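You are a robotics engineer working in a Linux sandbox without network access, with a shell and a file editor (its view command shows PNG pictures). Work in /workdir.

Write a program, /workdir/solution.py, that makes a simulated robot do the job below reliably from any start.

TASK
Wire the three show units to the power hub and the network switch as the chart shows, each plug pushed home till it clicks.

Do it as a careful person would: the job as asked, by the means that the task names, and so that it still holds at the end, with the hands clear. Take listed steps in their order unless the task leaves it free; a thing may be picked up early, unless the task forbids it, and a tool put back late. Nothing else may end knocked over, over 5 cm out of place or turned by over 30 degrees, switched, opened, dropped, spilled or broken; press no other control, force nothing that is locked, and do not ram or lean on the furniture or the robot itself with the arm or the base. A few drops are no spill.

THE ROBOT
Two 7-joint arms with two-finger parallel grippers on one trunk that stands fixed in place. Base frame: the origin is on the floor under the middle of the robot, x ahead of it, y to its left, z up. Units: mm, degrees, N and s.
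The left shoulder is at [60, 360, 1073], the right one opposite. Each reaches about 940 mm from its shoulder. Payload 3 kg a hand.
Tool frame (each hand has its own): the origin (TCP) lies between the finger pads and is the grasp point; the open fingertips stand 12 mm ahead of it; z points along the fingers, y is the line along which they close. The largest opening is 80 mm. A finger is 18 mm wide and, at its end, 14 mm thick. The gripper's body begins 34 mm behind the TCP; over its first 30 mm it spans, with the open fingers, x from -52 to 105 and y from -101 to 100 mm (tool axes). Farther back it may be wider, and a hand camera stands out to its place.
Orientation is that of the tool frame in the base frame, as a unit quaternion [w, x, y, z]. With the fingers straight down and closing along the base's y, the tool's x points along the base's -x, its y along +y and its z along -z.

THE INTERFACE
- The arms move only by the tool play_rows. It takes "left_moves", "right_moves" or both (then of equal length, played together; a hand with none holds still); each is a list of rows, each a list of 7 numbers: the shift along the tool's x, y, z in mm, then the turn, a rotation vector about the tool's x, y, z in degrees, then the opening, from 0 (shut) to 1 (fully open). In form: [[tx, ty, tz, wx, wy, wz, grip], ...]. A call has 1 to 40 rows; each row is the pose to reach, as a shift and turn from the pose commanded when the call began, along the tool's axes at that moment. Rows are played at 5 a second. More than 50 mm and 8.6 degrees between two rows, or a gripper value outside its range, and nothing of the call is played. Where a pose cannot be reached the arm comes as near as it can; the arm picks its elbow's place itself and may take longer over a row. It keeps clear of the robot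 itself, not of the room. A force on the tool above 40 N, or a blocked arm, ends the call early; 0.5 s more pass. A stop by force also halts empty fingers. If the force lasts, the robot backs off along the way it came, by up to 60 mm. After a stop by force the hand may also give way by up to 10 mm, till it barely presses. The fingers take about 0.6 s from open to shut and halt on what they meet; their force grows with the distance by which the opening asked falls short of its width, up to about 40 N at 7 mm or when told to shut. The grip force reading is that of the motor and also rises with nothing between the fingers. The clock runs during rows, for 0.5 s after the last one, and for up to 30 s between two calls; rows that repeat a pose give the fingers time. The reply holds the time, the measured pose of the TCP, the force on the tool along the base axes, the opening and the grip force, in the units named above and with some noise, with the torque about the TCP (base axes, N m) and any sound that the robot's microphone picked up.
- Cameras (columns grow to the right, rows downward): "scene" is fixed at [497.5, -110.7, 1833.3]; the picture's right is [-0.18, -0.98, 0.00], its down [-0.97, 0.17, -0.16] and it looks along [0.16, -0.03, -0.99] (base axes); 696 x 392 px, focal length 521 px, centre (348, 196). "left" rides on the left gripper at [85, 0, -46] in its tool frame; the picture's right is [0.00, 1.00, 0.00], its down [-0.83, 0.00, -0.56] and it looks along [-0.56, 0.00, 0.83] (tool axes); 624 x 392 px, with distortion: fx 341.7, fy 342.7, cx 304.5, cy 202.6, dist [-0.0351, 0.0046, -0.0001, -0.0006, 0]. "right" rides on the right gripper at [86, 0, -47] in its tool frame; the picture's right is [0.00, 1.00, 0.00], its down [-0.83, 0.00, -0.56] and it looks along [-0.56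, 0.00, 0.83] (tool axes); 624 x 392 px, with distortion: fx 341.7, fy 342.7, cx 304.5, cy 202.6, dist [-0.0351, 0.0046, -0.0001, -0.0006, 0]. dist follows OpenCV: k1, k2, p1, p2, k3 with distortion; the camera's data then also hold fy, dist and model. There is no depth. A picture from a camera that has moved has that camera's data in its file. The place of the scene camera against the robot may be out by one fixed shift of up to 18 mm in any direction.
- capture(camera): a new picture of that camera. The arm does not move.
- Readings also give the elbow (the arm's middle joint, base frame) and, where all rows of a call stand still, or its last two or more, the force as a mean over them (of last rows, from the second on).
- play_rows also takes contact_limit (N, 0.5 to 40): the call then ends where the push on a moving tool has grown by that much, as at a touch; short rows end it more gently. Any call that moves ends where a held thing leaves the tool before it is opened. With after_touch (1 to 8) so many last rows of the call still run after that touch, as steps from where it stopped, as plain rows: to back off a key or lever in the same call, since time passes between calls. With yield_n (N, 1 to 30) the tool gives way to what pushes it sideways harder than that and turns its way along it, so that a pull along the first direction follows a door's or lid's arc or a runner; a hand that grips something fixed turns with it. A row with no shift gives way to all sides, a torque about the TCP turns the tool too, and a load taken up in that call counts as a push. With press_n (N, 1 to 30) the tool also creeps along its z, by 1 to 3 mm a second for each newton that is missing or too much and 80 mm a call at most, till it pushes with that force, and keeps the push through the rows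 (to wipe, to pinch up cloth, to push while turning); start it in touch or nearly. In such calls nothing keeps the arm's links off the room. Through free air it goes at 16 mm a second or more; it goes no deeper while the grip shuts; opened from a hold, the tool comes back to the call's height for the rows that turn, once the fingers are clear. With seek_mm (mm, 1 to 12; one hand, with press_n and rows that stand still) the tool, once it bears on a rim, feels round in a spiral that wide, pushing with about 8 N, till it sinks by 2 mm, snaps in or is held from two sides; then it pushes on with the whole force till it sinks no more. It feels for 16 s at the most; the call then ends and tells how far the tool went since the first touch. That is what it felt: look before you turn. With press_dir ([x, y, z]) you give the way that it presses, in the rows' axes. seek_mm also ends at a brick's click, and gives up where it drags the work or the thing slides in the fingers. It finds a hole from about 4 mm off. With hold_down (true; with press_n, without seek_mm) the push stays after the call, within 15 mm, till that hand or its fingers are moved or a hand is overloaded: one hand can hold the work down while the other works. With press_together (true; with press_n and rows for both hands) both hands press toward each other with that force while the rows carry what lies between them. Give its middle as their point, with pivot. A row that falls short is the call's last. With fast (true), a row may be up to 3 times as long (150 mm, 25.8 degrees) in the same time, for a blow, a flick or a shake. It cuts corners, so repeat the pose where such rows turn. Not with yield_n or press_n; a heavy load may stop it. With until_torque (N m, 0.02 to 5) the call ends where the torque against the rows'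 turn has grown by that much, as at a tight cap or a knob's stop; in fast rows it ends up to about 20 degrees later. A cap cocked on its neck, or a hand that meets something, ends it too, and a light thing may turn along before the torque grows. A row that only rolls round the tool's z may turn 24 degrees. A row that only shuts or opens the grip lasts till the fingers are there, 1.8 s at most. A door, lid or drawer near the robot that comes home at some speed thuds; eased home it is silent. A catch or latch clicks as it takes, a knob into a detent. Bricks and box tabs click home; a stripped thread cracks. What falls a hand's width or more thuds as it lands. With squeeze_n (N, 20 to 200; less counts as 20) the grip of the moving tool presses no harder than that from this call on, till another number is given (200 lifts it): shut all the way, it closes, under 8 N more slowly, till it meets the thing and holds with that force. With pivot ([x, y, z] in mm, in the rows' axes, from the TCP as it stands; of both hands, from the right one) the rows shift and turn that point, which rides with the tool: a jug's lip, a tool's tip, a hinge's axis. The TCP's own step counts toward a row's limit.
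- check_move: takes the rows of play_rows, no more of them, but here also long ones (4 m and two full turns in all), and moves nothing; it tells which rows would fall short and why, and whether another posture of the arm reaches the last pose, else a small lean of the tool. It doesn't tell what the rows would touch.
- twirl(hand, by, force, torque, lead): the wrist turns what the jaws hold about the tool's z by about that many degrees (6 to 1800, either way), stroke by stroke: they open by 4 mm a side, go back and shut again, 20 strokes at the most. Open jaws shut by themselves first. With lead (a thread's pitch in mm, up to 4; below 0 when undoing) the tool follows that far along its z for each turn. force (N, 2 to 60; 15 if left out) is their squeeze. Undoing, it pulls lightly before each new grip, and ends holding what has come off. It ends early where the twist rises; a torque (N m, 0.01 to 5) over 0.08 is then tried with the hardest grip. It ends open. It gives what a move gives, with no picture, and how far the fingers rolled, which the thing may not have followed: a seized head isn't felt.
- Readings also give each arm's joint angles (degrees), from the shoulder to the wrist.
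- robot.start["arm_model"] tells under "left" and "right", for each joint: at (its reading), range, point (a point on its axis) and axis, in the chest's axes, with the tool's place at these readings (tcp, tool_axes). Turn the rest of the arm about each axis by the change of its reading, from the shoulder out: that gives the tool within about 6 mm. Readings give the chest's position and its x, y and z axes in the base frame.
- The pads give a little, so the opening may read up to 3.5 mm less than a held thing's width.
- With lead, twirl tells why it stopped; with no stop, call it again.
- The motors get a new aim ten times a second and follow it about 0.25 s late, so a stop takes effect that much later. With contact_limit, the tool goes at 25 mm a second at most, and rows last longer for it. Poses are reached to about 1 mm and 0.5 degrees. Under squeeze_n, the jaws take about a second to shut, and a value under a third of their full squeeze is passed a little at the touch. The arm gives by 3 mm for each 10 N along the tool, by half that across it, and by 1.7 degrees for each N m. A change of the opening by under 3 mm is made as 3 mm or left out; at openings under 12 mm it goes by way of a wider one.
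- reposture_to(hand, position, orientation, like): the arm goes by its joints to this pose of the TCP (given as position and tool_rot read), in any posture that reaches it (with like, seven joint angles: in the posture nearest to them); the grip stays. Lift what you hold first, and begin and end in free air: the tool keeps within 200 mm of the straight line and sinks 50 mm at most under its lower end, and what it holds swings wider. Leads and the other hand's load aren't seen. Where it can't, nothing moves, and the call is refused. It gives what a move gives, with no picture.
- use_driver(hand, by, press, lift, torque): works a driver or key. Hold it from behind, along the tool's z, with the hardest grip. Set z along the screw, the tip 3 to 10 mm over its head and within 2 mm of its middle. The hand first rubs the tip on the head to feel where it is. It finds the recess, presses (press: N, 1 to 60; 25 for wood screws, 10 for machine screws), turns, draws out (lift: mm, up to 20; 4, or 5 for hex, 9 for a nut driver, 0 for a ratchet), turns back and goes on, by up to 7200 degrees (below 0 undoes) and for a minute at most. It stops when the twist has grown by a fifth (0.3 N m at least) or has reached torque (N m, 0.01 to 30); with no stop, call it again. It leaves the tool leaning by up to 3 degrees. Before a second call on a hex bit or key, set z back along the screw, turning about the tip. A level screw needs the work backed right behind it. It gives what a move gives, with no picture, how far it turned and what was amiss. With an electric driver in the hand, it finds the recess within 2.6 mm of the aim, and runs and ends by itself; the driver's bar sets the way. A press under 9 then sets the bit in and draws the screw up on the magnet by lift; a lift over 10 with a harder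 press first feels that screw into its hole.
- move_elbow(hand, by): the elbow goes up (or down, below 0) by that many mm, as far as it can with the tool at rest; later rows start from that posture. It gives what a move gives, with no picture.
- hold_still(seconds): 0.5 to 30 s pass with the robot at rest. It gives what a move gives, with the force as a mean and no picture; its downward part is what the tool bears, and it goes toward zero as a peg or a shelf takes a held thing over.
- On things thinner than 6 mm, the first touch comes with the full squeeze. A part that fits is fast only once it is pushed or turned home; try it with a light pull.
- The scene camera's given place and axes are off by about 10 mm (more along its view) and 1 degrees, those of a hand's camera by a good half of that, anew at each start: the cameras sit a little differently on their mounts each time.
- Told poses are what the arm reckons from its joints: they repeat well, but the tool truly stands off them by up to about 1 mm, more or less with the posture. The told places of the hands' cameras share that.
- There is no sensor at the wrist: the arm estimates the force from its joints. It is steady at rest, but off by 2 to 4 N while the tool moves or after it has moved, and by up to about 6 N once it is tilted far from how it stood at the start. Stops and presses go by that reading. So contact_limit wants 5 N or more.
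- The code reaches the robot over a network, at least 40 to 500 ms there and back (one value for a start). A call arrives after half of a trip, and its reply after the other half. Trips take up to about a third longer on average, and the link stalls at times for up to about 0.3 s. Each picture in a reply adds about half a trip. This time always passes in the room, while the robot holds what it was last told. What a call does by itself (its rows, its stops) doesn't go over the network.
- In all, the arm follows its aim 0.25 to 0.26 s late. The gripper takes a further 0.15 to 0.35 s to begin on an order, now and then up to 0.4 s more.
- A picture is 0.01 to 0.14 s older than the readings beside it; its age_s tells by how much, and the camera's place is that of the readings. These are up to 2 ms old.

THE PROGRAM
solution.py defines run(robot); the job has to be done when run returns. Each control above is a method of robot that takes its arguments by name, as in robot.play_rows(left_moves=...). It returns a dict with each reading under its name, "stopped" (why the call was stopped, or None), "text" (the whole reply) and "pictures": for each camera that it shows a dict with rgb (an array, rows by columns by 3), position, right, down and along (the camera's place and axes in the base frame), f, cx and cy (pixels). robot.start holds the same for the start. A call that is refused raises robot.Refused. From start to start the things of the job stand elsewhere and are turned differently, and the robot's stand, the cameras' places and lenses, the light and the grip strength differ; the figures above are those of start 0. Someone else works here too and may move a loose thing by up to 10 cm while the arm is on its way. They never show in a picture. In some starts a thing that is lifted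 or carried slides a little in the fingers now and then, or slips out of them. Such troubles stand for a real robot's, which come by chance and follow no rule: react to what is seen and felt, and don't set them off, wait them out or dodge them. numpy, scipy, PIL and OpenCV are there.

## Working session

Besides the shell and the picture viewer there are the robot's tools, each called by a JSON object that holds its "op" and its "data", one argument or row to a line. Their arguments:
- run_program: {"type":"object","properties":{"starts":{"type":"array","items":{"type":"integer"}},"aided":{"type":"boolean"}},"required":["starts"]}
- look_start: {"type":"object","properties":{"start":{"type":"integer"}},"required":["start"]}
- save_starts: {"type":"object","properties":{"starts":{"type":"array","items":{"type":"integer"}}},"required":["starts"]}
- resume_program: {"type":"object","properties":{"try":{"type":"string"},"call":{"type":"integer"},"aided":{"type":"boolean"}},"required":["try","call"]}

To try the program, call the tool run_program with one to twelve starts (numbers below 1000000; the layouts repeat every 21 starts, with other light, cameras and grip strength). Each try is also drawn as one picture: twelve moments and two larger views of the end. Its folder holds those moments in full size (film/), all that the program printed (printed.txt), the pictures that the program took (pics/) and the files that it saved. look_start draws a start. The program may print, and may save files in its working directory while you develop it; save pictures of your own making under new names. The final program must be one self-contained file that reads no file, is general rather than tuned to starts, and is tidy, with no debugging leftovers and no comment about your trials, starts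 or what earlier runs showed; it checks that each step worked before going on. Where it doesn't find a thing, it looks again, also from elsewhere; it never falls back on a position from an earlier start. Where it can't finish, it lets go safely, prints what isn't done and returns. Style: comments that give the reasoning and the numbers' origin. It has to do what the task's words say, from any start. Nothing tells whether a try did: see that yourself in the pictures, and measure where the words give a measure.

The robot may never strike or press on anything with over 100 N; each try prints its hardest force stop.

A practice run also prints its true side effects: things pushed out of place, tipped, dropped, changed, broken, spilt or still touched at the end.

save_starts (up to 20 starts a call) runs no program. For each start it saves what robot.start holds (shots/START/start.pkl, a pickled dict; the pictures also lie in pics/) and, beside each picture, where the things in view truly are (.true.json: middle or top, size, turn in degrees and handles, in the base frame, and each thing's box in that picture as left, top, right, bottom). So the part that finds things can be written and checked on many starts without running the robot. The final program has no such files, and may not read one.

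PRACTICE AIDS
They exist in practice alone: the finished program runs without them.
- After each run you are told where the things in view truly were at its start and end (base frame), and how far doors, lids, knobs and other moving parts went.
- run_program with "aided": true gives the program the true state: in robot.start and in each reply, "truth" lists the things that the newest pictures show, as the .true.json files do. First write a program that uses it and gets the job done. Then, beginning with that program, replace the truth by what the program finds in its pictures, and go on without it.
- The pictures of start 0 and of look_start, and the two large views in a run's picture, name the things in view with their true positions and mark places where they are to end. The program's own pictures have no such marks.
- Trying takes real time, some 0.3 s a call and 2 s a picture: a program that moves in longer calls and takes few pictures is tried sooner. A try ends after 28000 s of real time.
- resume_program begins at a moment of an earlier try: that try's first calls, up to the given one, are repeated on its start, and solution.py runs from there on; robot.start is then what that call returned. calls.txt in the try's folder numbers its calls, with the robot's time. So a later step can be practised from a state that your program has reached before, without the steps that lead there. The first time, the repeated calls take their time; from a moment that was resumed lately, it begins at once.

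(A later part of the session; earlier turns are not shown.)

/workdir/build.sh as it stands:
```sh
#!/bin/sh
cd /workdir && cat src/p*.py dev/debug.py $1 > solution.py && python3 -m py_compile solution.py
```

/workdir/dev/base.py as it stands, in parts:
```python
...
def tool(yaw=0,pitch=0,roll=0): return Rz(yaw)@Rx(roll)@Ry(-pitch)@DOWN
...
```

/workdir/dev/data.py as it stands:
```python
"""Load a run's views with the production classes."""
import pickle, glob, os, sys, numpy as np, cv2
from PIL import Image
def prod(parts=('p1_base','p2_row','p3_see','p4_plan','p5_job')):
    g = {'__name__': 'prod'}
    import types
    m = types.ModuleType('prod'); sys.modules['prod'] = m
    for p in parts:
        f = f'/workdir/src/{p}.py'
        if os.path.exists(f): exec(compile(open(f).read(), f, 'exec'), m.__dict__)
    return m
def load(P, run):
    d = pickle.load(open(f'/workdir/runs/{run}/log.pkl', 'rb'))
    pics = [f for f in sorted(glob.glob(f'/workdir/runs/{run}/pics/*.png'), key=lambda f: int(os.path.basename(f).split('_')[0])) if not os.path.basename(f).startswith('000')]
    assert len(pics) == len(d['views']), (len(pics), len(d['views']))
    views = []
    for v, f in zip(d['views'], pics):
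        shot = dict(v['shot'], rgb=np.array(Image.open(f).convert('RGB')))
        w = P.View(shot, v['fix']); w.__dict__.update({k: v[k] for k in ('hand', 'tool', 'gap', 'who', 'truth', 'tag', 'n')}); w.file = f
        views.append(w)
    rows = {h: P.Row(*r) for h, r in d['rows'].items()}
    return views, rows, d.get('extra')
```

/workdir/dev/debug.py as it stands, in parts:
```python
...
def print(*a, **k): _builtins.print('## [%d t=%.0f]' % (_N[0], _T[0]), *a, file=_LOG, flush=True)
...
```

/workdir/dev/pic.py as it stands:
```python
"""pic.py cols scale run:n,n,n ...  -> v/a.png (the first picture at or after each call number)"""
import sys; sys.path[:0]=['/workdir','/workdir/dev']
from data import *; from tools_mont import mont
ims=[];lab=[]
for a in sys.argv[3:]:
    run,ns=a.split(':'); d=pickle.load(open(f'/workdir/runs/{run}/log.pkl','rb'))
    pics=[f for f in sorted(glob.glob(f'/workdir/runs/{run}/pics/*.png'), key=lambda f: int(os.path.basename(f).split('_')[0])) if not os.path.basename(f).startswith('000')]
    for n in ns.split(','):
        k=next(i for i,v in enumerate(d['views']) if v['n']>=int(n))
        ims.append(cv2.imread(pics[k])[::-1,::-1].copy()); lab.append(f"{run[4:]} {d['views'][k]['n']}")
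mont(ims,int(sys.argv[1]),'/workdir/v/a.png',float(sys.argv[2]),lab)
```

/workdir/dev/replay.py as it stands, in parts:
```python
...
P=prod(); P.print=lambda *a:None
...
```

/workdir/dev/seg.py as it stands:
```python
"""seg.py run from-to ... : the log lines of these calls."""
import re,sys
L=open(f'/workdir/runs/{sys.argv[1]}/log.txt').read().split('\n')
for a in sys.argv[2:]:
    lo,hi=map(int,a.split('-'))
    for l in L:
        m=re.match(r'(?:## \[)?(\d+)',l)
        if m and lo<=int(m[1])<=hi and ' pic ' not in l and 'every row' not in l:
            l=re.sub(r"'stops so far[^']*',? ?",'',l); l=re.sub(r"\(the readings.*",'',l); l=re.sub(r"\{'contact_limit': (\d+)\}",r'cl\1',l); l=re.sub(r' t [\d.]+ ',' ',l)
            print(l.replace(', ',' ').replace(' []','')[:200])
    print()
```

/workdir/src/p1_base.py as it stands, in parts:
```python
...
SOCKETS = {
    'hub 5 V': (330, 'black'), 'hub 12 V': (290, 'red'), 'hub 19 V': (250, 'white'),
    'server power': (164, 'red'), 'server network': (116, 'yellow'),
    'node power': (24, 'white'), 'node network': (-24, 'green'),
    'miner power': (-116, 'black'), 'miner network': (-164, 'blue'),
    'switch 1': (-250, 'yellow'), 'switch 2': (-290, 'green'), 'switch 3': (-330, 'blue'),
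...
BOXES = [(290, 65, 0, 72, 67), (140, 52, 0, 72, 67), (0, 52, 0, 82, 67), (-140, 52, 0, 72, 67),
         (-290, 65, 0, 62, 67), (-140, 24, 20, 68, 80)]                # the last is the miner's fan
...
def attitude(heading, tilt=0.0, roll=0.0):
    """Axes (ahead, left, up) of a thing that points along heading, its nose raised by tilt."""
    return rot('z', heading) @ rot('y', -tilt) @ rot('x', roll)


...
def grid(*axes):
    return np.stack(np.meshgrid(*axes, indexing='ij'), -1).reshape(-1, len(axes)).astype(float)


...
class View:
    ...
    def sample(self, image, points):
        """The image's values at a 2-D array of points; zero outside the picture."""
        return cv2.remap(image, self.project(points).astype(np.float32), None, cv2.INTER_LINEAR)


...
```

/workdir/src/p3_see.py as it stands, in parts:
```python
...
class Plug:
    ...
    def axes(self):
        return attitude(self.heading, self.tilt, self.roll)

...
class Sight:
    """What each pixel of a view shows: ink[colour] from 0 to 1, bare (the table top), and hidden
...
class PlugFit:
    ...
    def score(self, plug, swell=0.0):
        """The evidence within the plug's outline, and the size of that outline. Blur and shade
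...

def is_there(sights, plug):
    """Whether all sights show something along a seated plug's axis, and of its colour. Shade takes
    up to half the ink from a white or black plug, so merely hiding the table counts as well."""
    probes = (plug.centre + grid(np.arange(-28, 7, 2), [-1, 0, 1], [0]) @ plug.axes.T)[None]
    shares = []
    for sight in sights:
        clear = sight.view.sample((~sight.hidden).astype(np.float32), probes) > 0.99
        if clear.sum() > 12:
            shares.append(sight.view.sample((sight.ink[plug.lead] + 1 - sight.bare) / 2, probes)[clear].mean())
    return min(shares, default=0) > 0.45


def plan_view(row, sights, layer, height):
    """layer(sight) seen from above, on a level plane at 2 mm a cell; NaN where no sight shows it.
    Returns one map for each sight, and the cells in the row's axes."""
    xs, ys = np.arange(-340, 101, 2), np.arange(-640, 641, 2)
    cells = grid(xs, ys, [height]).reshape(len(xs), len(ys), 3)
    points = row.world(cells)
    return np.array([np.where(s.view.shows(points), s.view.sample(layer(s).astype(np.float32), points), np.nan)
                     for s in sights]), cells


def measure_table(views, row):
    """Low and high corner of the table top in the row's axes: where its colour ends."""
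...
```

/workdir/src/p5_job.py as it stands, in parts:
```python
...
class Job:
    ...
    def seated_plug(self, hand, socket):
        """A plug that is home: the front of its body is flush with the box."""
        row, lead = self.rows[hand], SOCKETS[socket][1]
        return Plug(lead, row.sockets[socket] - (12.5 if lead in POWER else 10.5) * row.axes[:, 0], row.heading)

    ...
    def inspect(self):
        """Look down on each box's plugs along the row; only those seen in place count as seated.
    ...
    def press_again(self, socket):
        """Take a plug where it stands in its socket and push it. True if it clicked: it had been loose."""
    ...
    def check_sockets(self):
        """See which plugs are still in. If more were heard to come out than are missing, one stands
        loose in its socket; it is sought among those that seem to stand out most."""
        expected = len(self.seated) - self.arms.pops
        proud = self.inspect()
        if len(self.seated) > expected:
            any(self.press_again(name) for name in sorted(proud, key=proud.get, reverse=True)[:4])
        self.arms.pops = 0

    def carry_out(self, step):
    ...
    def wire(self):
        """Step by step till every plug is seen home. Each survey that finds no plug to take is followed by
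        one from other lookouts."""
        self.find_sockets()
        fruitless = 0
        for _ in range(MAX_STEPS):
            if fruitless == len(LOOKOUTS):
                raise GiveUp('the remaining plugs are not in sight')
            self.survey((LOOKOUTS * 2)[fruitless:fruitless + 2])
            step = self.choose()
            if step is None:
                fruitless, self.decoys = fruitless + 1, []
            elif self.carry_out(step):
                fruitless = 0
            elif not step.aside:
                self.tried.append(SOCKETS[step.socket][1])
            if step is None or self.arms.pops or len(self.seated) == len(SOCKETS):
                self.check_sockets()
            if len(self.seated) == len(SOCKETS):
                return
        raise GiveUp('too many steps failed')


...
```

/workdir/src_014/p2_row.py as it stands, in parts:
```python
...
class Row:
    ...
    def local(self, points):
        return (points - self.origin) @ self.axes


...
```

View /workdir/v/a.png

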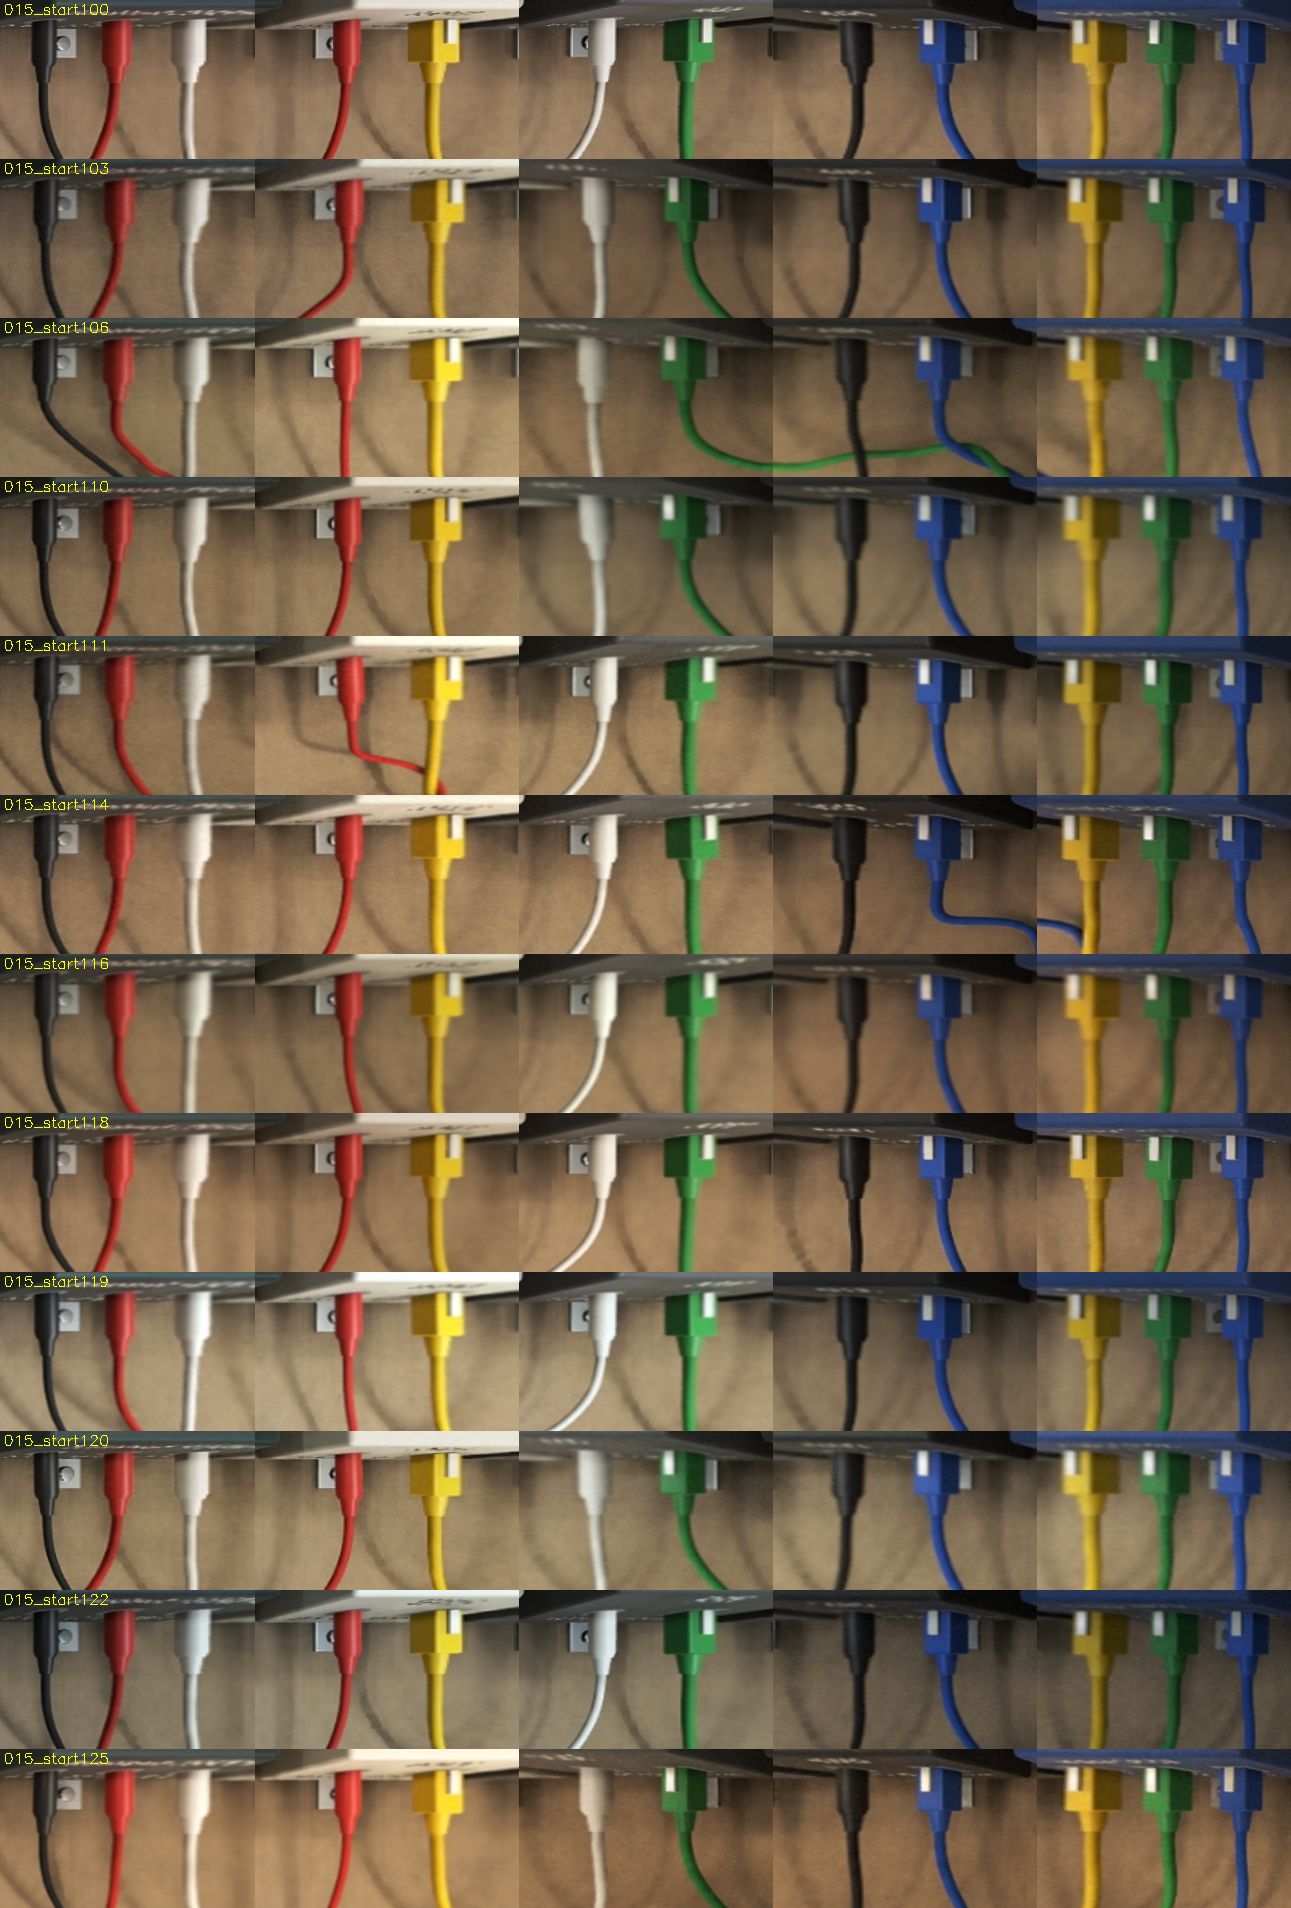

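```bash
cd /workdir; python3 dev/steps.py 015_start125 015_start118 015_start120 015_start103 | cut -c1-190 | grep -v -E " D c[0-9.]+ gap[0-9.]+ (draw_out )?SNAP$"; python3 dev/seg.py 015_start106 262-285 645-720 | cut -c1-170
```

```text
== 015_start125
  91 L red[763 308 744] h88 m0.74 -> hub 12 V DRAG | z743.6 t1.0 r0 m0.87 | p5 r4 w10.2 q0.9 D c1.7 gap8.8 draw_out nosnap SNAP
 140 L yellow[664 57 744] h88 m0.58 -> server network ASIDE | z744.8 t-1.0 r2 m0.72 | p9 r-4 w14.0 q2.2 D c1.3 gap13.2 lay_down
 164 R black[756 -303 744] h-78 m0.48 -> miner power | z745.4 t1.3 r0 m0.66 | p15 r0 w0.0 q0.0 rake c0.2 FORCE:touch_down rake
 210 L white[711 224 744] h79 m0.89 -> hub 19 V | z744.8 t-0.8 r0 m0.71 | p9 r-11 w10.2 q0.9 D c1.8 gap8.5 nosnap LOST:press
 240 L white[769 173 744] h8 m0.29 -> hub 19 V | z749.5 t-12.3 r0 m0.59 | p10 r0 w4.4 q5.0 move c12.5 gap0.0
 270 L white[754 190 744] h52 m0.57 -> hub 19 V | z746.8 t-15.0 r0 m0.27 | p22 r0 w4.4 q5.0 move c13.2 gap3.2 lay_down POP:lay_down FORCE:let_go
[309 t=565] unseated hub 12 V
 321 L red[682 135 744] h6 m0.75 -> hub 12 V | z746.1 t-10.0 r0 m0.84 | p-0 r-0 w10.2 q3.3 D c0.1 gap9.0 nosnap SNAP
 346 L white[663 170 744] h68 m0.71 -> hub 19 V | z746.2 t-9.4 r0 m0.33 | p10 r4 w4.4 q5.0 move c11.9 gap2.5 lay_down
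 398 R black[694 -300 744] h-103 m0.40 -> miner power | z744.9 t1.7 r0 m0.56 | p2 r-4 w10.2 q1.4 move c13.1 gap8.8 lay_down
[579 t=1073] All twelve plugs clicked and were seen home.
[586 t=1083] END real 1339 cpu 88
== 015_start118
  43 L yellow[675 233 746] h86 m0.48 -> server network ASIDE | z745.3 t-1.6 r-1 m0.71 | p8 r0 w14.0 q4.0 D c0.0 gap13.1 lay_down
 115 L green[740 44 746] h73 m0.56 -> node network | z745.8 t-3.0 r5 m0.79 | p13 r-11 w14.0 q0.2 D c2.7
 134 L green[741 43 746] h73 m0.57 -> node network | z745.9 t-3.1 r4 m0.79 | p4 r-8 w4.4 q5.0 move c13.2 gap3.2 lay_down
 209 L white[703 126 746] h-85 m0.86 -> node power ASIDE | z745.7 t0.1 r0 m0.68 | p10 r0 w10.2 q4.2 D c0.2 FORCE:touch_down
 227 L white[703 126 746] h-84 m0.86 -> node power | z746.0 t-0.4 r0 m0.68 | p10 r4 w4.4 q3.6 move c11.4 gap2.4 lay_down
 303 R yellow[764 -268 746] h-75 m0.46 -> switch 1 | z746.4 t-2.1 r-2 m0.64 | p19 r0 w0.0 q0.0 rake c0.7 rake
[483 t=1042] All twelve plugs clicked and were seen home.
[490 t=1054] END real 1013 cpu 71
== 015_start120
  43 L white[725 391 744] h83 m0.81 -> hub 19 V | z745.0 t0.5 r0 m0.80 | p1 r-8 w10.2 q3.5 move c11.2 gap8.7 lay_down
  90 L white[682 325 744] h89 m0.78 -> hub 19 V | z744.7 t0.1 r0 m0.82 | p10 r0 w10.2 q4.4 D c0.0 gap9.0 touch:push_home SNAP
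 161 L yellow[667 244 744] h87 m0.50 -> server network ASIDE | z744.5 t-0.7 r2 m0.73 | p9 r0 w14.0 q4.3 D c0.0 gap13.2 lay_down
 184 L red[746 124 744] h-89 m0.75 -> server power | z744.2 t0.8 r0 m0.85 | p15 r0 w0.0 q0.0 rake c0.2 rake
 207 L red[716 126 744] h-103 m0.75 -> server power | z743.6 t0.4 r0 m0.84 | p15 r0 w0.0 q0.0 rake c0.2 rake
 254 L red[685 129 744] h-118 m0.46 -> server power | z744.1 t1.8 r0 m0.79 | p6 r-4 w10.2 q1.1 D c1.6
 273 L red[691 74 744] h-91 m0.46 -> server power | z743.9 t-0.3 r0 m0.45 | p-0 r8 w10.2 q1.5 move c14.4 gap8.7 lay_down
 321 R yellow[654 -212 744] h-87 m0.51 -> switch 1 | z745.4 t0.3 r-1 m0.70 | p4 r4 w14.0 q1.9 D c1.2 gap13.2 nosnap SNAP
 437 R blue[585 -401 744] h-97 m0.83 -> switch 3 | z745.9 t-0.1 r-0 m0.83 | p10 r0 w14.0 q4.2 D c0.0 FORCE:touch_down gap13.2 SNAP
[477 t=833] All twelve plugs clicked and were seen home.
[484 t=841] END real 886 cpu 69
== 015_start103
 140 R blue[713 -9 745] h70 m0.71 -> miner network | z746.6 t-2.9 r1 m0.82 | p1 r-16 w14.0 q1.0 D c2.6 gap13.0 LOST:pick
 254 L black[597 304 745] h107 m0.68 -> hub 5 V | z744.4 t-0.5 r0 m0.79 | p10 r-0 w10.2 q4.0 D c0.0 gap9.0 nosnap SNAP
 278 R black[602 -177 745] h-93 m0.77 -> miner power | z746.0 t0.2 r0 m0.70 | p10 r0 w10.2 q4.6 D c0.0 gap9.0 nosnap SNAP
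[364 t=793] All twelve plugs clicked and were seen home.
[371 t=803] END real 878 cpu 51
262 look_closely right  [625.3 -123.7 846.4] F [1.5 1.3 1.0] gap 79.9 
264 look_closely right  [733.3 -104.8 847.2] F [2.4 0.9 0.5] gap 79.9 
## [266 t=577] grasp right [671.4 -72.3 757.7] h95 p-8 r4 w4.4 q1.0 move c13.4
267 touch_down right  [673.9 -66.6 797.8] F [2.2 0.7 1.4] gap 13.3 
268 touch_down right  [672.5 -68.7 778.9] F [1.1 0.1 1.2] gap 13.3 
269 touch_down right cl8 [671.8 -72.2 759.2] F [2.5 1.4 3.9] gap 13.3 ['touch']
270 pick right  [671.9 -72.4 759.9] F [3.1 0.8 4.0] gap 3.3 
271 pick right cl16 [674.7 -91.0 825.0] F [0.7 0.9 2.8] gap 2.2 
272 lay_down right cl14 [630.1 -81.7 814.6] F [2.2 2.4 -0.2] gap 2.2 ['heard: pop']
273 lay_down right  [629.2 -81.3 781.8] F [1.7 2.4 3.0] gap 2.2 
274 lay_down right cl7 [630.3 -81.9 763.0] F [2.7 2.9 2.6] gap 2.2 
275 let_go right  [630.6 -82.4 762.6] F [1.9 2.2 2.4] gap 24.1 
276 withdraw right  [628.8 -78.5 850.3] F [2.5 -0.7 1.7] gap 24.1 
277 park right  [596.1 -425.2 946.7] F [0.1 1.4 0.9] gap 79.9 
278 look_closely left  [775.0 359.6 872.8] F [0.8 2.2 -0.5] gap 79.5 
280 look_closely left  [775.9 298.2 873.3] F [1.3 1.2 0.4] gap 79.5 
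282 look_closely left  [775.7 209.9 872.5] F [0.8 2.9 -0.5] gap 79.5 
284 look_closely left  [775.7 150.1 873.2] F [1.5 2.1 0.3] gap 79.5 

645 look_closely right  [604.3 -243.7 830.6] F [0.3 1.7 0.9] gap 79.5 
## [646 t=1295] measured black[604.0 -189.2 744.9] h-91 t0.3 r0 m0.68
## [647 t=1295] grasp right [604.0 -185.6 753.1] h-91 p4 r-0 w10.2 q3.7 DIRECT c0.2
648 touch_down right  [603.5 -182.7 792.4] F [1.3 -0.1 1.8] gap 16.3 
649 touch_down right  [603.6 -183.8 774.9] F [0.7 0.4 2.7] gap 16.3 
650 touch_down right cl8 [604.5 -185.4 753.0] F [0.8 -0.2 2.7] gap 16.3 
651 pick right  [604.5 -185.4 753.2] F [0.7 -0.2 2.6] gap 8.9 
652 pick right cl16 [603.4 -158.6 825.4] F [0.6 1.0 0.7] gap 8.9 
653 draw_out right cl14 [626.3 -95.3 1169.2] F [2.8 7.2 -6.1] gap 8.9 ['touch']
654 lay_down right cl14 [599.7 -469.5 826.0] F [0.5 0.6 2.0] gap 8.9 ['heard: pop']
655 lay_down right cl14 [600.1 -479.9 809.5] F [1.3 0.5 2.2] gap 8.9 
656 lay_down right  [600.1 -480.5 776.7] F [1.4 0.7 3.0] gap 8.9 
657 lay_down right cl7 [600.4 -480.0 758.2] F [1.1 -0.9 4.1] gap 8.9 
658 let_go right  [600.4 -479.9 758.2] F [1.0 -0.6 3.0] gap 24.1 
659 withdraw right  [600.1 -477.5 850.3] F [0.5 0.3 2.2] gap 24.1 
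660 park right  [597.2 -424.9 947.7] F [1.5 0.8 0.3] gap 79.5 
661 look_closely left  [775.2 359.4 873.3] F [1.1 2.2 -1.3] gap 79.9 
663 look_closely left  [775.7 297.9 873.2] F [1.0 1.9 -0.2] gap 79.9 
665 look_closely left  [775.6 210.5 873.8] F [0.6 2.5 -0.2] gap 79.9 
667 look_closely left  [774.9 148.8 873.0] F [1.6 1.5 -0.8] gap 79.9 
669 park left  [596.4 423.4 947.1] F [1.6 1.8 -0.9] gap 79.9 
670 look_closely right  [775.9 -70.0 873.8] F [0.9 0.8 1.0] gap 79.5 
672 look_closely right  [775.9 -9.3 875.2] F [0.0 0.3 2.9] gap 79.5 
674 look_closely right  [776.3 -210.7 873.5] F [1.2 0.8 3.0] gap 79.5 
676 look_closely right  [776.5 -148.9 874.2] F [2.3 -0.7 4.3] gap 79.5 
678 look_closely right  [776.9 -359.6 874.2] F [2.0 0.9 2.5] gap 79.5 
680 look_closely right  [776.1 -300.1 873.4] F [-0.1 0.8 1.1] gap 79.5 
## [681 t=1391] inspected {'hub 19 V': -0.8 'hub 12 V': 0.1 'server network': -0.8 'server power': 0.1 'node network': -0.3 'node power': -0.4 'miner network': -0.5 'swit
682 park right  [597.7 -424.1 946.8] F [1.8 0.7 1.9] gap 79.5 
683 press_again left  [764.3 289.6 868.6] F [-0.5 0.4 0.2] gap 79.9 
684 touch_down left  [773.4 289.3 819.5] F [1.5 1.8 0.0] gap 16.3 
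685 touch_down left  [775.8 289.4 801.8] F [1.1 1.4 1.1] gap 16.3 
686 touch_down left cl8 [779.5 289.2 779.4] F [0.3 0.8 0.5] gap 16.3 
687 press_again left  [779.5 289.4 779.5] F [0.4 1.5 0.6] gap 9.2 
688 press_again left {'press_n': 27} [786.1 289.5 778.7] F [-26.0 1.8 3.4] gap 9.2 
689 let_go left  [789.2 289.1 780.7] F [-7.7 1.7 0.6] gap 21.5 
690 withdraw left  [785.5 289.1 849.4] F [1.0 2.3 -0.5] gap 22.2 
691 press_again left  [764.7 163.6 868.4] F [2.1 1.6 -2.1] gap 79.5 
692 touch_down left  [772.8 163.2 819.1] F [1.0 1.6 0.5] gap 17.0 
693 touch_down left  [776.2 163.0 801.6] F [1.0 1.1 0.0] gap 17.0 
694 touch_down left cl8 [779.8 163.6 779.7] F [-0.2 1.9 0.1] gap 17.0 
695 press_again left  [779.8 163.5 780.0] F [0.4 1.8 0.0] gap 9.2 
696 press_again left {'press_n': 27} [786.2 163.4 776.8] F [-27.1 5.3 1.7] gap 8.9 
697 let_go left  [789.2 162.6 779.8] F [-7.2 2.4 -0.4] gap 21.8 
698 withdraw left  [785.5 163.4 849.0] F [0.2 1.1 -1.0] gap 21.8 
699 park left  [595.3 424.5 944.8] F [2.4 1.0 -0.9] gap 79.5 
700 press_again right  [768.2 -25.2 868.4] F [0.2 0.8 1.9] gap 79.5 
701 touch_down right  [775.2 -23.9 820.6] F [1.7 0.8 1.9] gap 20.0 
702 touch_down right  [778.8 -23.6 803.6] F [1.2 0.4 2.4] gap 20.0 
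703 touch_down right cl8 [781.7 -23.4 782.0] F [1.8 0.6 2.7] gap 20.0 
704 press_again right  [781.9 -23.7 780.8] F [0.7 0.4 2.4] gap 13.3 
705 press_again right {'press_n': 27} [782.6 -23.3 780.9] F [-27.2 -6.9 7.2] gap 13.3 
706 let_go right  [786.0 -23.8 782.2] F [0.0 1.6 3.8] gap 22.2 
707 withdraw right  [781.0 -23.2 850.8] F [-0.1 0.5 1.3] gap 22.2 
708 press_again right  [766.4 -330.3 870.0] F [0.5 1.7 2.2] gap 79.5 
709 touch_down right  [776.2 -330.2 820.9] F [0.7 1.1 2.3] gap 20.7 
710 touch_down right  [778.8 -329.3 802.4] F [0.8 1.5 2.3] gap 20.7 
711 touch_down right cl8 [782.9 -330.5 781.8] F [0.3 0.0 2.2] gap 20.7 
712 press_again right  [782.7 -330.6 781.7] F [0.0 -0.5 2.4] gap 12.9 
713 press_again right {'press_n': 27} [783.2 -330.4 781.8] F [-27.5 -0.9 8.3] gap 12.9 
714 let_go right  [786.4 -330.3 783.6] F [0.1 1.1 1.4] gap 22.2 
715 withdraw right  [781.1 -330.4 849.9] F [0.6 -0.1 2.9] gap 22.2 
716 picture_table left+right  [596.7 424.7 945.8] F [1.6 0.4 -0.5] gap 79.5 
719 picture_table left+right  [597.3 138.9 946.4] F [1.0 0.7 0.6] gap 79.5 
```

```bash
cd /workdir/dev; cat > t15.py <<'EOF'
"""is_there shares for every inspection of runs."""
from replay import *
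def shares(sights,plug):
    probes = (plug.centre + P.grid(np.arange(-28, 7, 2), [-1, 0, 1], [0]) @ plug.axes.T)[None]; out=[]
    for s in sights:
        clear = s.view.sample((~s.hidden).astype(np.float32), probes) > 0.99
        out.append((s.view.sample(s.ink[plug.lead],probes)[clear].mean(), s.view.sample(1-s.bare,probes)[clear].mean(), clear.sum()) if clear.sum()>12 else (np.nan,np.nan,0))
    return out
for run in sys.argv[1:]:
    views,rows,_=load(P,run); J=P.Job.__new__(P.Job); J.rows=rows
    table=P.measure_table([v for v in views if v.who in('<listcomp>','picture_table')][:4],rows['left'])
    L=open(f'/workdir/runs/{run}/log.txt').read()
    for m in re.finditer(r'## \[(\d+) t=\d+\] inspected (.*)',L):
        n=int(m[1]); O=[]
        for v in reversed([v for v in views if v.n<=n]):
            if v.who!='look_closely' or abs(rows[v.hand].local(v.tool[0])[2]-134)>6 or len(O)==10: break
            O.insert(0,v)
        for a,b in zip(O[::2],O[1::2]):
            row=rows[b.hand]; y=row.local(b.tool[0])[1]; box=min(P.BOXES[:5],key=lambda B:abs(B[0]-y)); S=[P.Sight(v,row,table) for v in (a,b)]
            for name,(off,lead) in P.SOCKETS.items():
                if abs(off-box[0])<box[1]:
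                    sh=shares(S,J.seated_plug(b.hand,name)); sc=np.nanmin([(i+k)/2 for i,k,c in sh])
                    if 0.25<sc<0.68: print(run,n,a.n,name,"'%s'"%name in m[2],'%.2f'%sc,['%.2f %.2f %d'%s for s in sh])
EOF
(cd ../runs; ls -d 014_* 015_*) | grep -v 014_start9 | xargs -P2 -n 4 python3 t15.py | sort; cd ..; python3 dev/pic.py 2 1.0 015_start106:279,281
```

```text
014_start17 398 379 hub 5 V True 0.67 ['0.67 0.66 24', '0.77 0.91 51']
014_start4 452 433 hub 5 V True 0.64 ['0.63 0.65 27', '0.59 0.83 54']
015_start106 298 279 hub 5 V False 0.27 ['0.27 0.27 24', '0.61 0.67 52']
```

View /workdir/v/a.png

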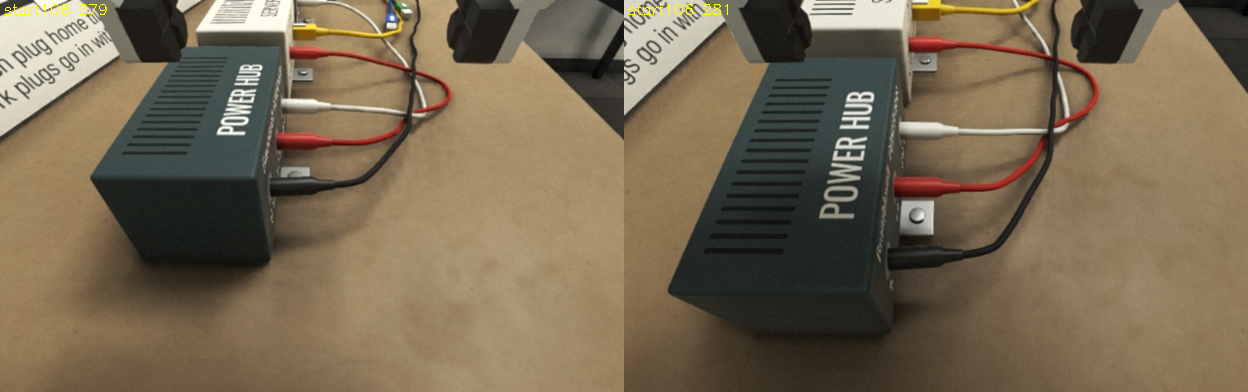

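```bash
cd /workdir; for r in runs/015_*; do grep -B2 -A1 "passed its limit" $r/log.txt | sed -E "s/'stops so far[^']*',? ?//; s/\(the readings.*//; s/\{'contact_limit': ([0-9]+)\}/cl\1/" | cut -c1-260 | sed "s/^/${r:14} /"; echo; done | cat -s
```

```text
100 51 touch_down left  t 73.4 [728.7, -3.3, 796.2] F [-0.5, 0.2, 1.3] gap 23.8 
100 52 touch_down left  t 74.8 [732.7, -0.7, 779.0] F [-1.4, -0.3, 1.7] gap 23.8 
100 53 touch_down left cl8 t 77.3 [737.2, 1.3, 760.8] F [-1.5, -0.5, 0.6] gap 23.8 ['stopped in row 10 (left hand): the force on the tool passed its limit at 40 N 
100 54 pick left  t 78.9 [737.2, 1.0, 762.8] F [-2.6, -1.8, 4.1] gap 12.9 []

116 244 touch_down left  t 494.5 [662.1, 359.2, 792.1] F [0.3, 0.5, -0.8] gap 16.5 
116 245 touch_down left  t 495.9 [662.6, 362.4, 774.2] F [0.3, 1.6, -0.5] gap 16.5 
116 246 touch_down left cl8 t 498.7 [662.3, 366.2, 753.4] F [-0.8, 1.5, 1.1] gap 16.5 ['stopped in row 10 (left hand): the force on the tool passed its limit at 40 N 
116 247 pick left  t 500.4 [662.2, 366.2, 753.4] F [-0.7, 1.9, 0.6] gap 9.0 []

118 217 touch_down left  t 468.1 [701.9, 141.0, 792.4] F [-0.4, 0.6, 1.0] gap 16.3 
118 218 touch_down left  t 469.8 [701.5, 137.5, 775.4] F [-0.3, 0.7, -0.1] gap 16.3 
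118 219 touch_down left cl8 t 471.9 [701.8, 135.0, 762.6] F [-0.5, 0.5, -0.5] gap 16.3 ['stopped in row 7 (left hand): the force on the tool passed its limit at 40 N 
118 220 let_go left  t 473.5 [701.8, 135.0, 762.7] F [-0.6, 0.5, -0.3] gap 16.3 []

120 446 touch_down right  t 779.2 [585.8, -389.8, 792.5] F [0.4, 0.8, 0.5] gap 20.4 
120 447 touch_down right  t 780.6 [585.1, -392.8, 775.6] F [0.4, 1.4, 0.5] gap 20.4 
120 448 touch_down right cl8 t 783.2 [585.3, -396.7, 753.6] F [-0.4, 0.6, 0.7] gap 20.4 ['stopped in row 10 (right hand): the force on the tool passed its limit at 40 N 
120 449 pick right  t 784.6 [585.3, -396.7, 753.6] F [0.0, 0.6, 0.0] gap 13.2 []

122 57 touch_down right  t 82.8 [764.1, -159.8, 776.4] F [-0.5, -1.2, 1.6] gap 0.0 
122 58 touch_down right cl8 t 85.1 [768.2, -160.9, 764.7] F [-0.2, 0.4, 3.3] gap 0.0 ['touch']
122 59 rake right cl14 t 88.7 [717.1, -161.9, 764.6] F [-2.3, -0.4, 6.1] gap 9.9 ['stopped in row 16 (right hand): the force on the tool passed its limit at 40 N 
122 60 withdraw right  t 90.5 [709.6, -161.8, 849.1] F [0.0, -0.6, 1.3] gap 0.0 []

125 176 touch_down right  t 351.6 [760.2, -301.3, 794.1] F [-1.0, 0.2, -0.7] gap 0.0 
125 177 touch_down right  t 353.0 [764.7, -300.4, 776.5] F [1.2, -0.4, 0.6] gap 0.0 
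125 178 touch_down right cl8 t 355.8 [770.3, -300.1, 755.1] F [0.0, 1.5, -0.4] gap 0.0 ['stopped in row 11 (right hand): the force on the tool passed its limit at 40 N 
125 179 rake right cl14 t 360.0 [709.3, -300.3, 755.7] F [-0.1, -0.6, -0.5] gap 0.0 []
125 --
125 289 lay_down left  t 535.4 [595.0, 81.0, 775.8] F [-1.0, -1.3, -2.1] gap 3.1 []
125 290 lay_down left cl7 t 537.6 [595.5, 81.3, 765.4] F [-0.1, -1.1, -2.6] gap 3.1 ['touch']
125 291 let_go left  t 539.0 [595.2, 81.2, 765.8] F [-0.2, -1.1, -3.3] gap 11.8 ['stopped in row 2 (left hand): the force on the tool passed its limit at 40 N 
125 292 withdraw left  t 540.8 [588.5, 72.0, 848.4] F [1.0, 0.7, -1.6] gap 24.4 []
```

```bash
cd /workdir; grep -h "passed its limit" runs/015_start120/calls.txt runs/015_start120/printed.txt | cut -c1-700 | head -3; cat runs/015_start120/printed.txt | head; sed -n 445,449p runs/015_start120/calls.txt | cut -c1-400; grep -h -o "hardest at [0-9]* N" runs/01[0-5]*/log.txt | sort | uniq -c
```

```text
445 777.3 s check_move
446 779.2 s play_rows
447 780.6 s play_rows
448 783.2 s play_rows
449 784.6 s play_rows
   4194 hardest at 40 N
     46 hardest at 45 N
```

```bash
cd /workdir; python3 - <<'EOF'
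def sub(f,a,b):
    s=open(f).read(); assert s.count(a)==1,(f,a[:50]); open(f,'w').write(s.replace(a,b))
f='src/p3_see.py'
s=open(f).read(); i=s.index("def is_there("); j=s.index("def plan_view(")
s=s[:i]+'''def is_there(sights, plug):
    """Whether all sights show something along a seated plug's axis, and of its colour; its cord may bend
    it a little. Shade takes up to half the ink from a white or black plug, so merely hiding the table
    counts as well."""
    line = grid(np.arange(-40, -5, 2), [-1, 0, 1], [0])
    probes = np.array([plug.centre + 12 * plug.axes[:, 0] + line @ attitude(plug.heading + aside, up).T
                       for aside, up in product((-9, -4, 0, 4, 9), (-5, 0, 5))])
    shares = []
    for sight in sights:
        clear = sight.view.sample((~sight.hidden).astype(np.float32), probes) > 0.99
        if clear.sum(1).min() > 9:
            likeness = sight.view.sample((sight.ink[plug.lead] + 1 - sight.bare) / 2, probes)
            shares.append((likeness * clear).sum(1) / clear.sum(1))
    return bool(shares) and np.min(shares, axis=0).max() > 0.55


'''+s[j:]
open(f,'w').write(s)
sub('src/p5_job.py',"""        \"\"\"See which plugs are still in. If more were heard to come out than are missing, one stands
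        loose in its socket; it is sought among those that seem to stand out most.\"\"\"
        expected = len(self.seated) - self.arms.pops
        proud = self.inspect()
        if len(self.seated) > expected:
            any(self.press_again(name) for name in sorted(proud, key=proud.get, reverse=True)[:4])
        self.arms.pops = 0
""","""        \"\"\"See which plugs are still in. If more were heard to come out than are missing, some stand loose
        in their sockets; the plugs are pressed till these have clicked, the most protruding first.\"\"\"
        expected, self.arms.pops = len(self.seated) - self.arms.pops, 0
        proud = self.inspect()
        for name in sorted(proud, key=proud.get, reverse=True):
            if expected < len(self.seated):
                expected += self.press_again(name)
""")
sub('src/p5_job.py',"""            if len(self.seated) == len(SOCKETS):
                return""","""            if len(self.seated) == len(SOCKETS) and not self.arms.pops:
                return""")
EOF
cd dev; python3 - <<'EOF'
s=open('t15.py').read()
s=s.replace("sh=shares(S,J.seated_plug(b.hand,name)); sc=np.nanmin([(i+k)/2 for i,k,c in sh])","sc,ns=score(S,J.seated_plug(b.hand,name))")
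s=s.replace("""if 0.25<sc<0.68: print(run,n,a.n,name,"'%s'"%name in m[2],'%.2f'%sc,['%.2f %.2f %d'%s for s in sh])""","""there="'%s'"%name in m[2]
                    if (sc<0.8 if there else sc>0.15) or ns<2: print(run,n,a.n,name,there,'%.2f'%sc,ns)""")
s=s.replace("for run in sys.argv","""import inspect
src=open('/workdir/src/p3_see.py').read(); src=src[src.index('def is_there('):src.index('def plan_view(')].replace('def is_there','def score').replace('return bool(shares) and np.min(shares, axis=0).max() > 0.55','return np.min(shares, axis=0).max(), len(shares)')
exec(src,P.__dict__); score=P.score
for run in sys.argv""")
open('t15.py','w').write(s)
EOF
(cd ../runs; ls -d 014_* 015_*) | xargs -P2 -n 4 python3 t15.py | sort | awk '!($1=="014_start9" && $2>420)'
```

```text
014_start0 415 405 node power True 0.78 2
014_start10 456 446 node power True 0.73 2
014_start12 347 337 node power True 0.77 2
014_start17 398 379 hub 5 V True 0.71 2
014_start18 484 474 node power True 0.76 2
014_start2 420 410 node power True 0.73 2
014_start3 394 383 node power True 0.78 2
014_start8 441 431 node power True 0.73 2
014_start9 404 385 hub 5 V True 0.72 2
015_start100 367 348 hub 5 V True 0.78 2
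015_start106 298 279 hub 5 V False 0.86 2
015_start106 298 288 node power True 0.78 2
015_start106 681 671 node power True 0.76 2
015_start106 783 773 node power True 0.76 2
015_start110 440 421 hub 5 V True 0.78 2
015_start110 440 430 node power True 0.70 2
015_start120 477 467 node power True 0.79 2
015_start125 579 560 hub 5 V True 0.77 2
```

```bash
cd /workdir; sed -i 's/np.min(shares, axis=0).max() > 0.55/np.min(shares, axis=0).max() > 0.45/' src/p3_see.py; ./build.sh; cat > dev/sum.sh <<'EOF'
#!/bin/sh
cd /workdir; for r in runs/$1_*; do echo ${r#runs/} $(grep -E "Stopped|All twelve" $r/log.txt | cut -c4-150) steps $(grep -c "] step" $r/log.txt) pop $(grep -c "heard:.*pop" $r/log.txt) unseated $(grep -c unseated $r/log.txt) thud $(grep -c thud $r/log.txt) lost $(grep -c "left the tool" $r/log.txt); done
EOF
chmod +x dev/sum.sh
```

```text
(no output)
```

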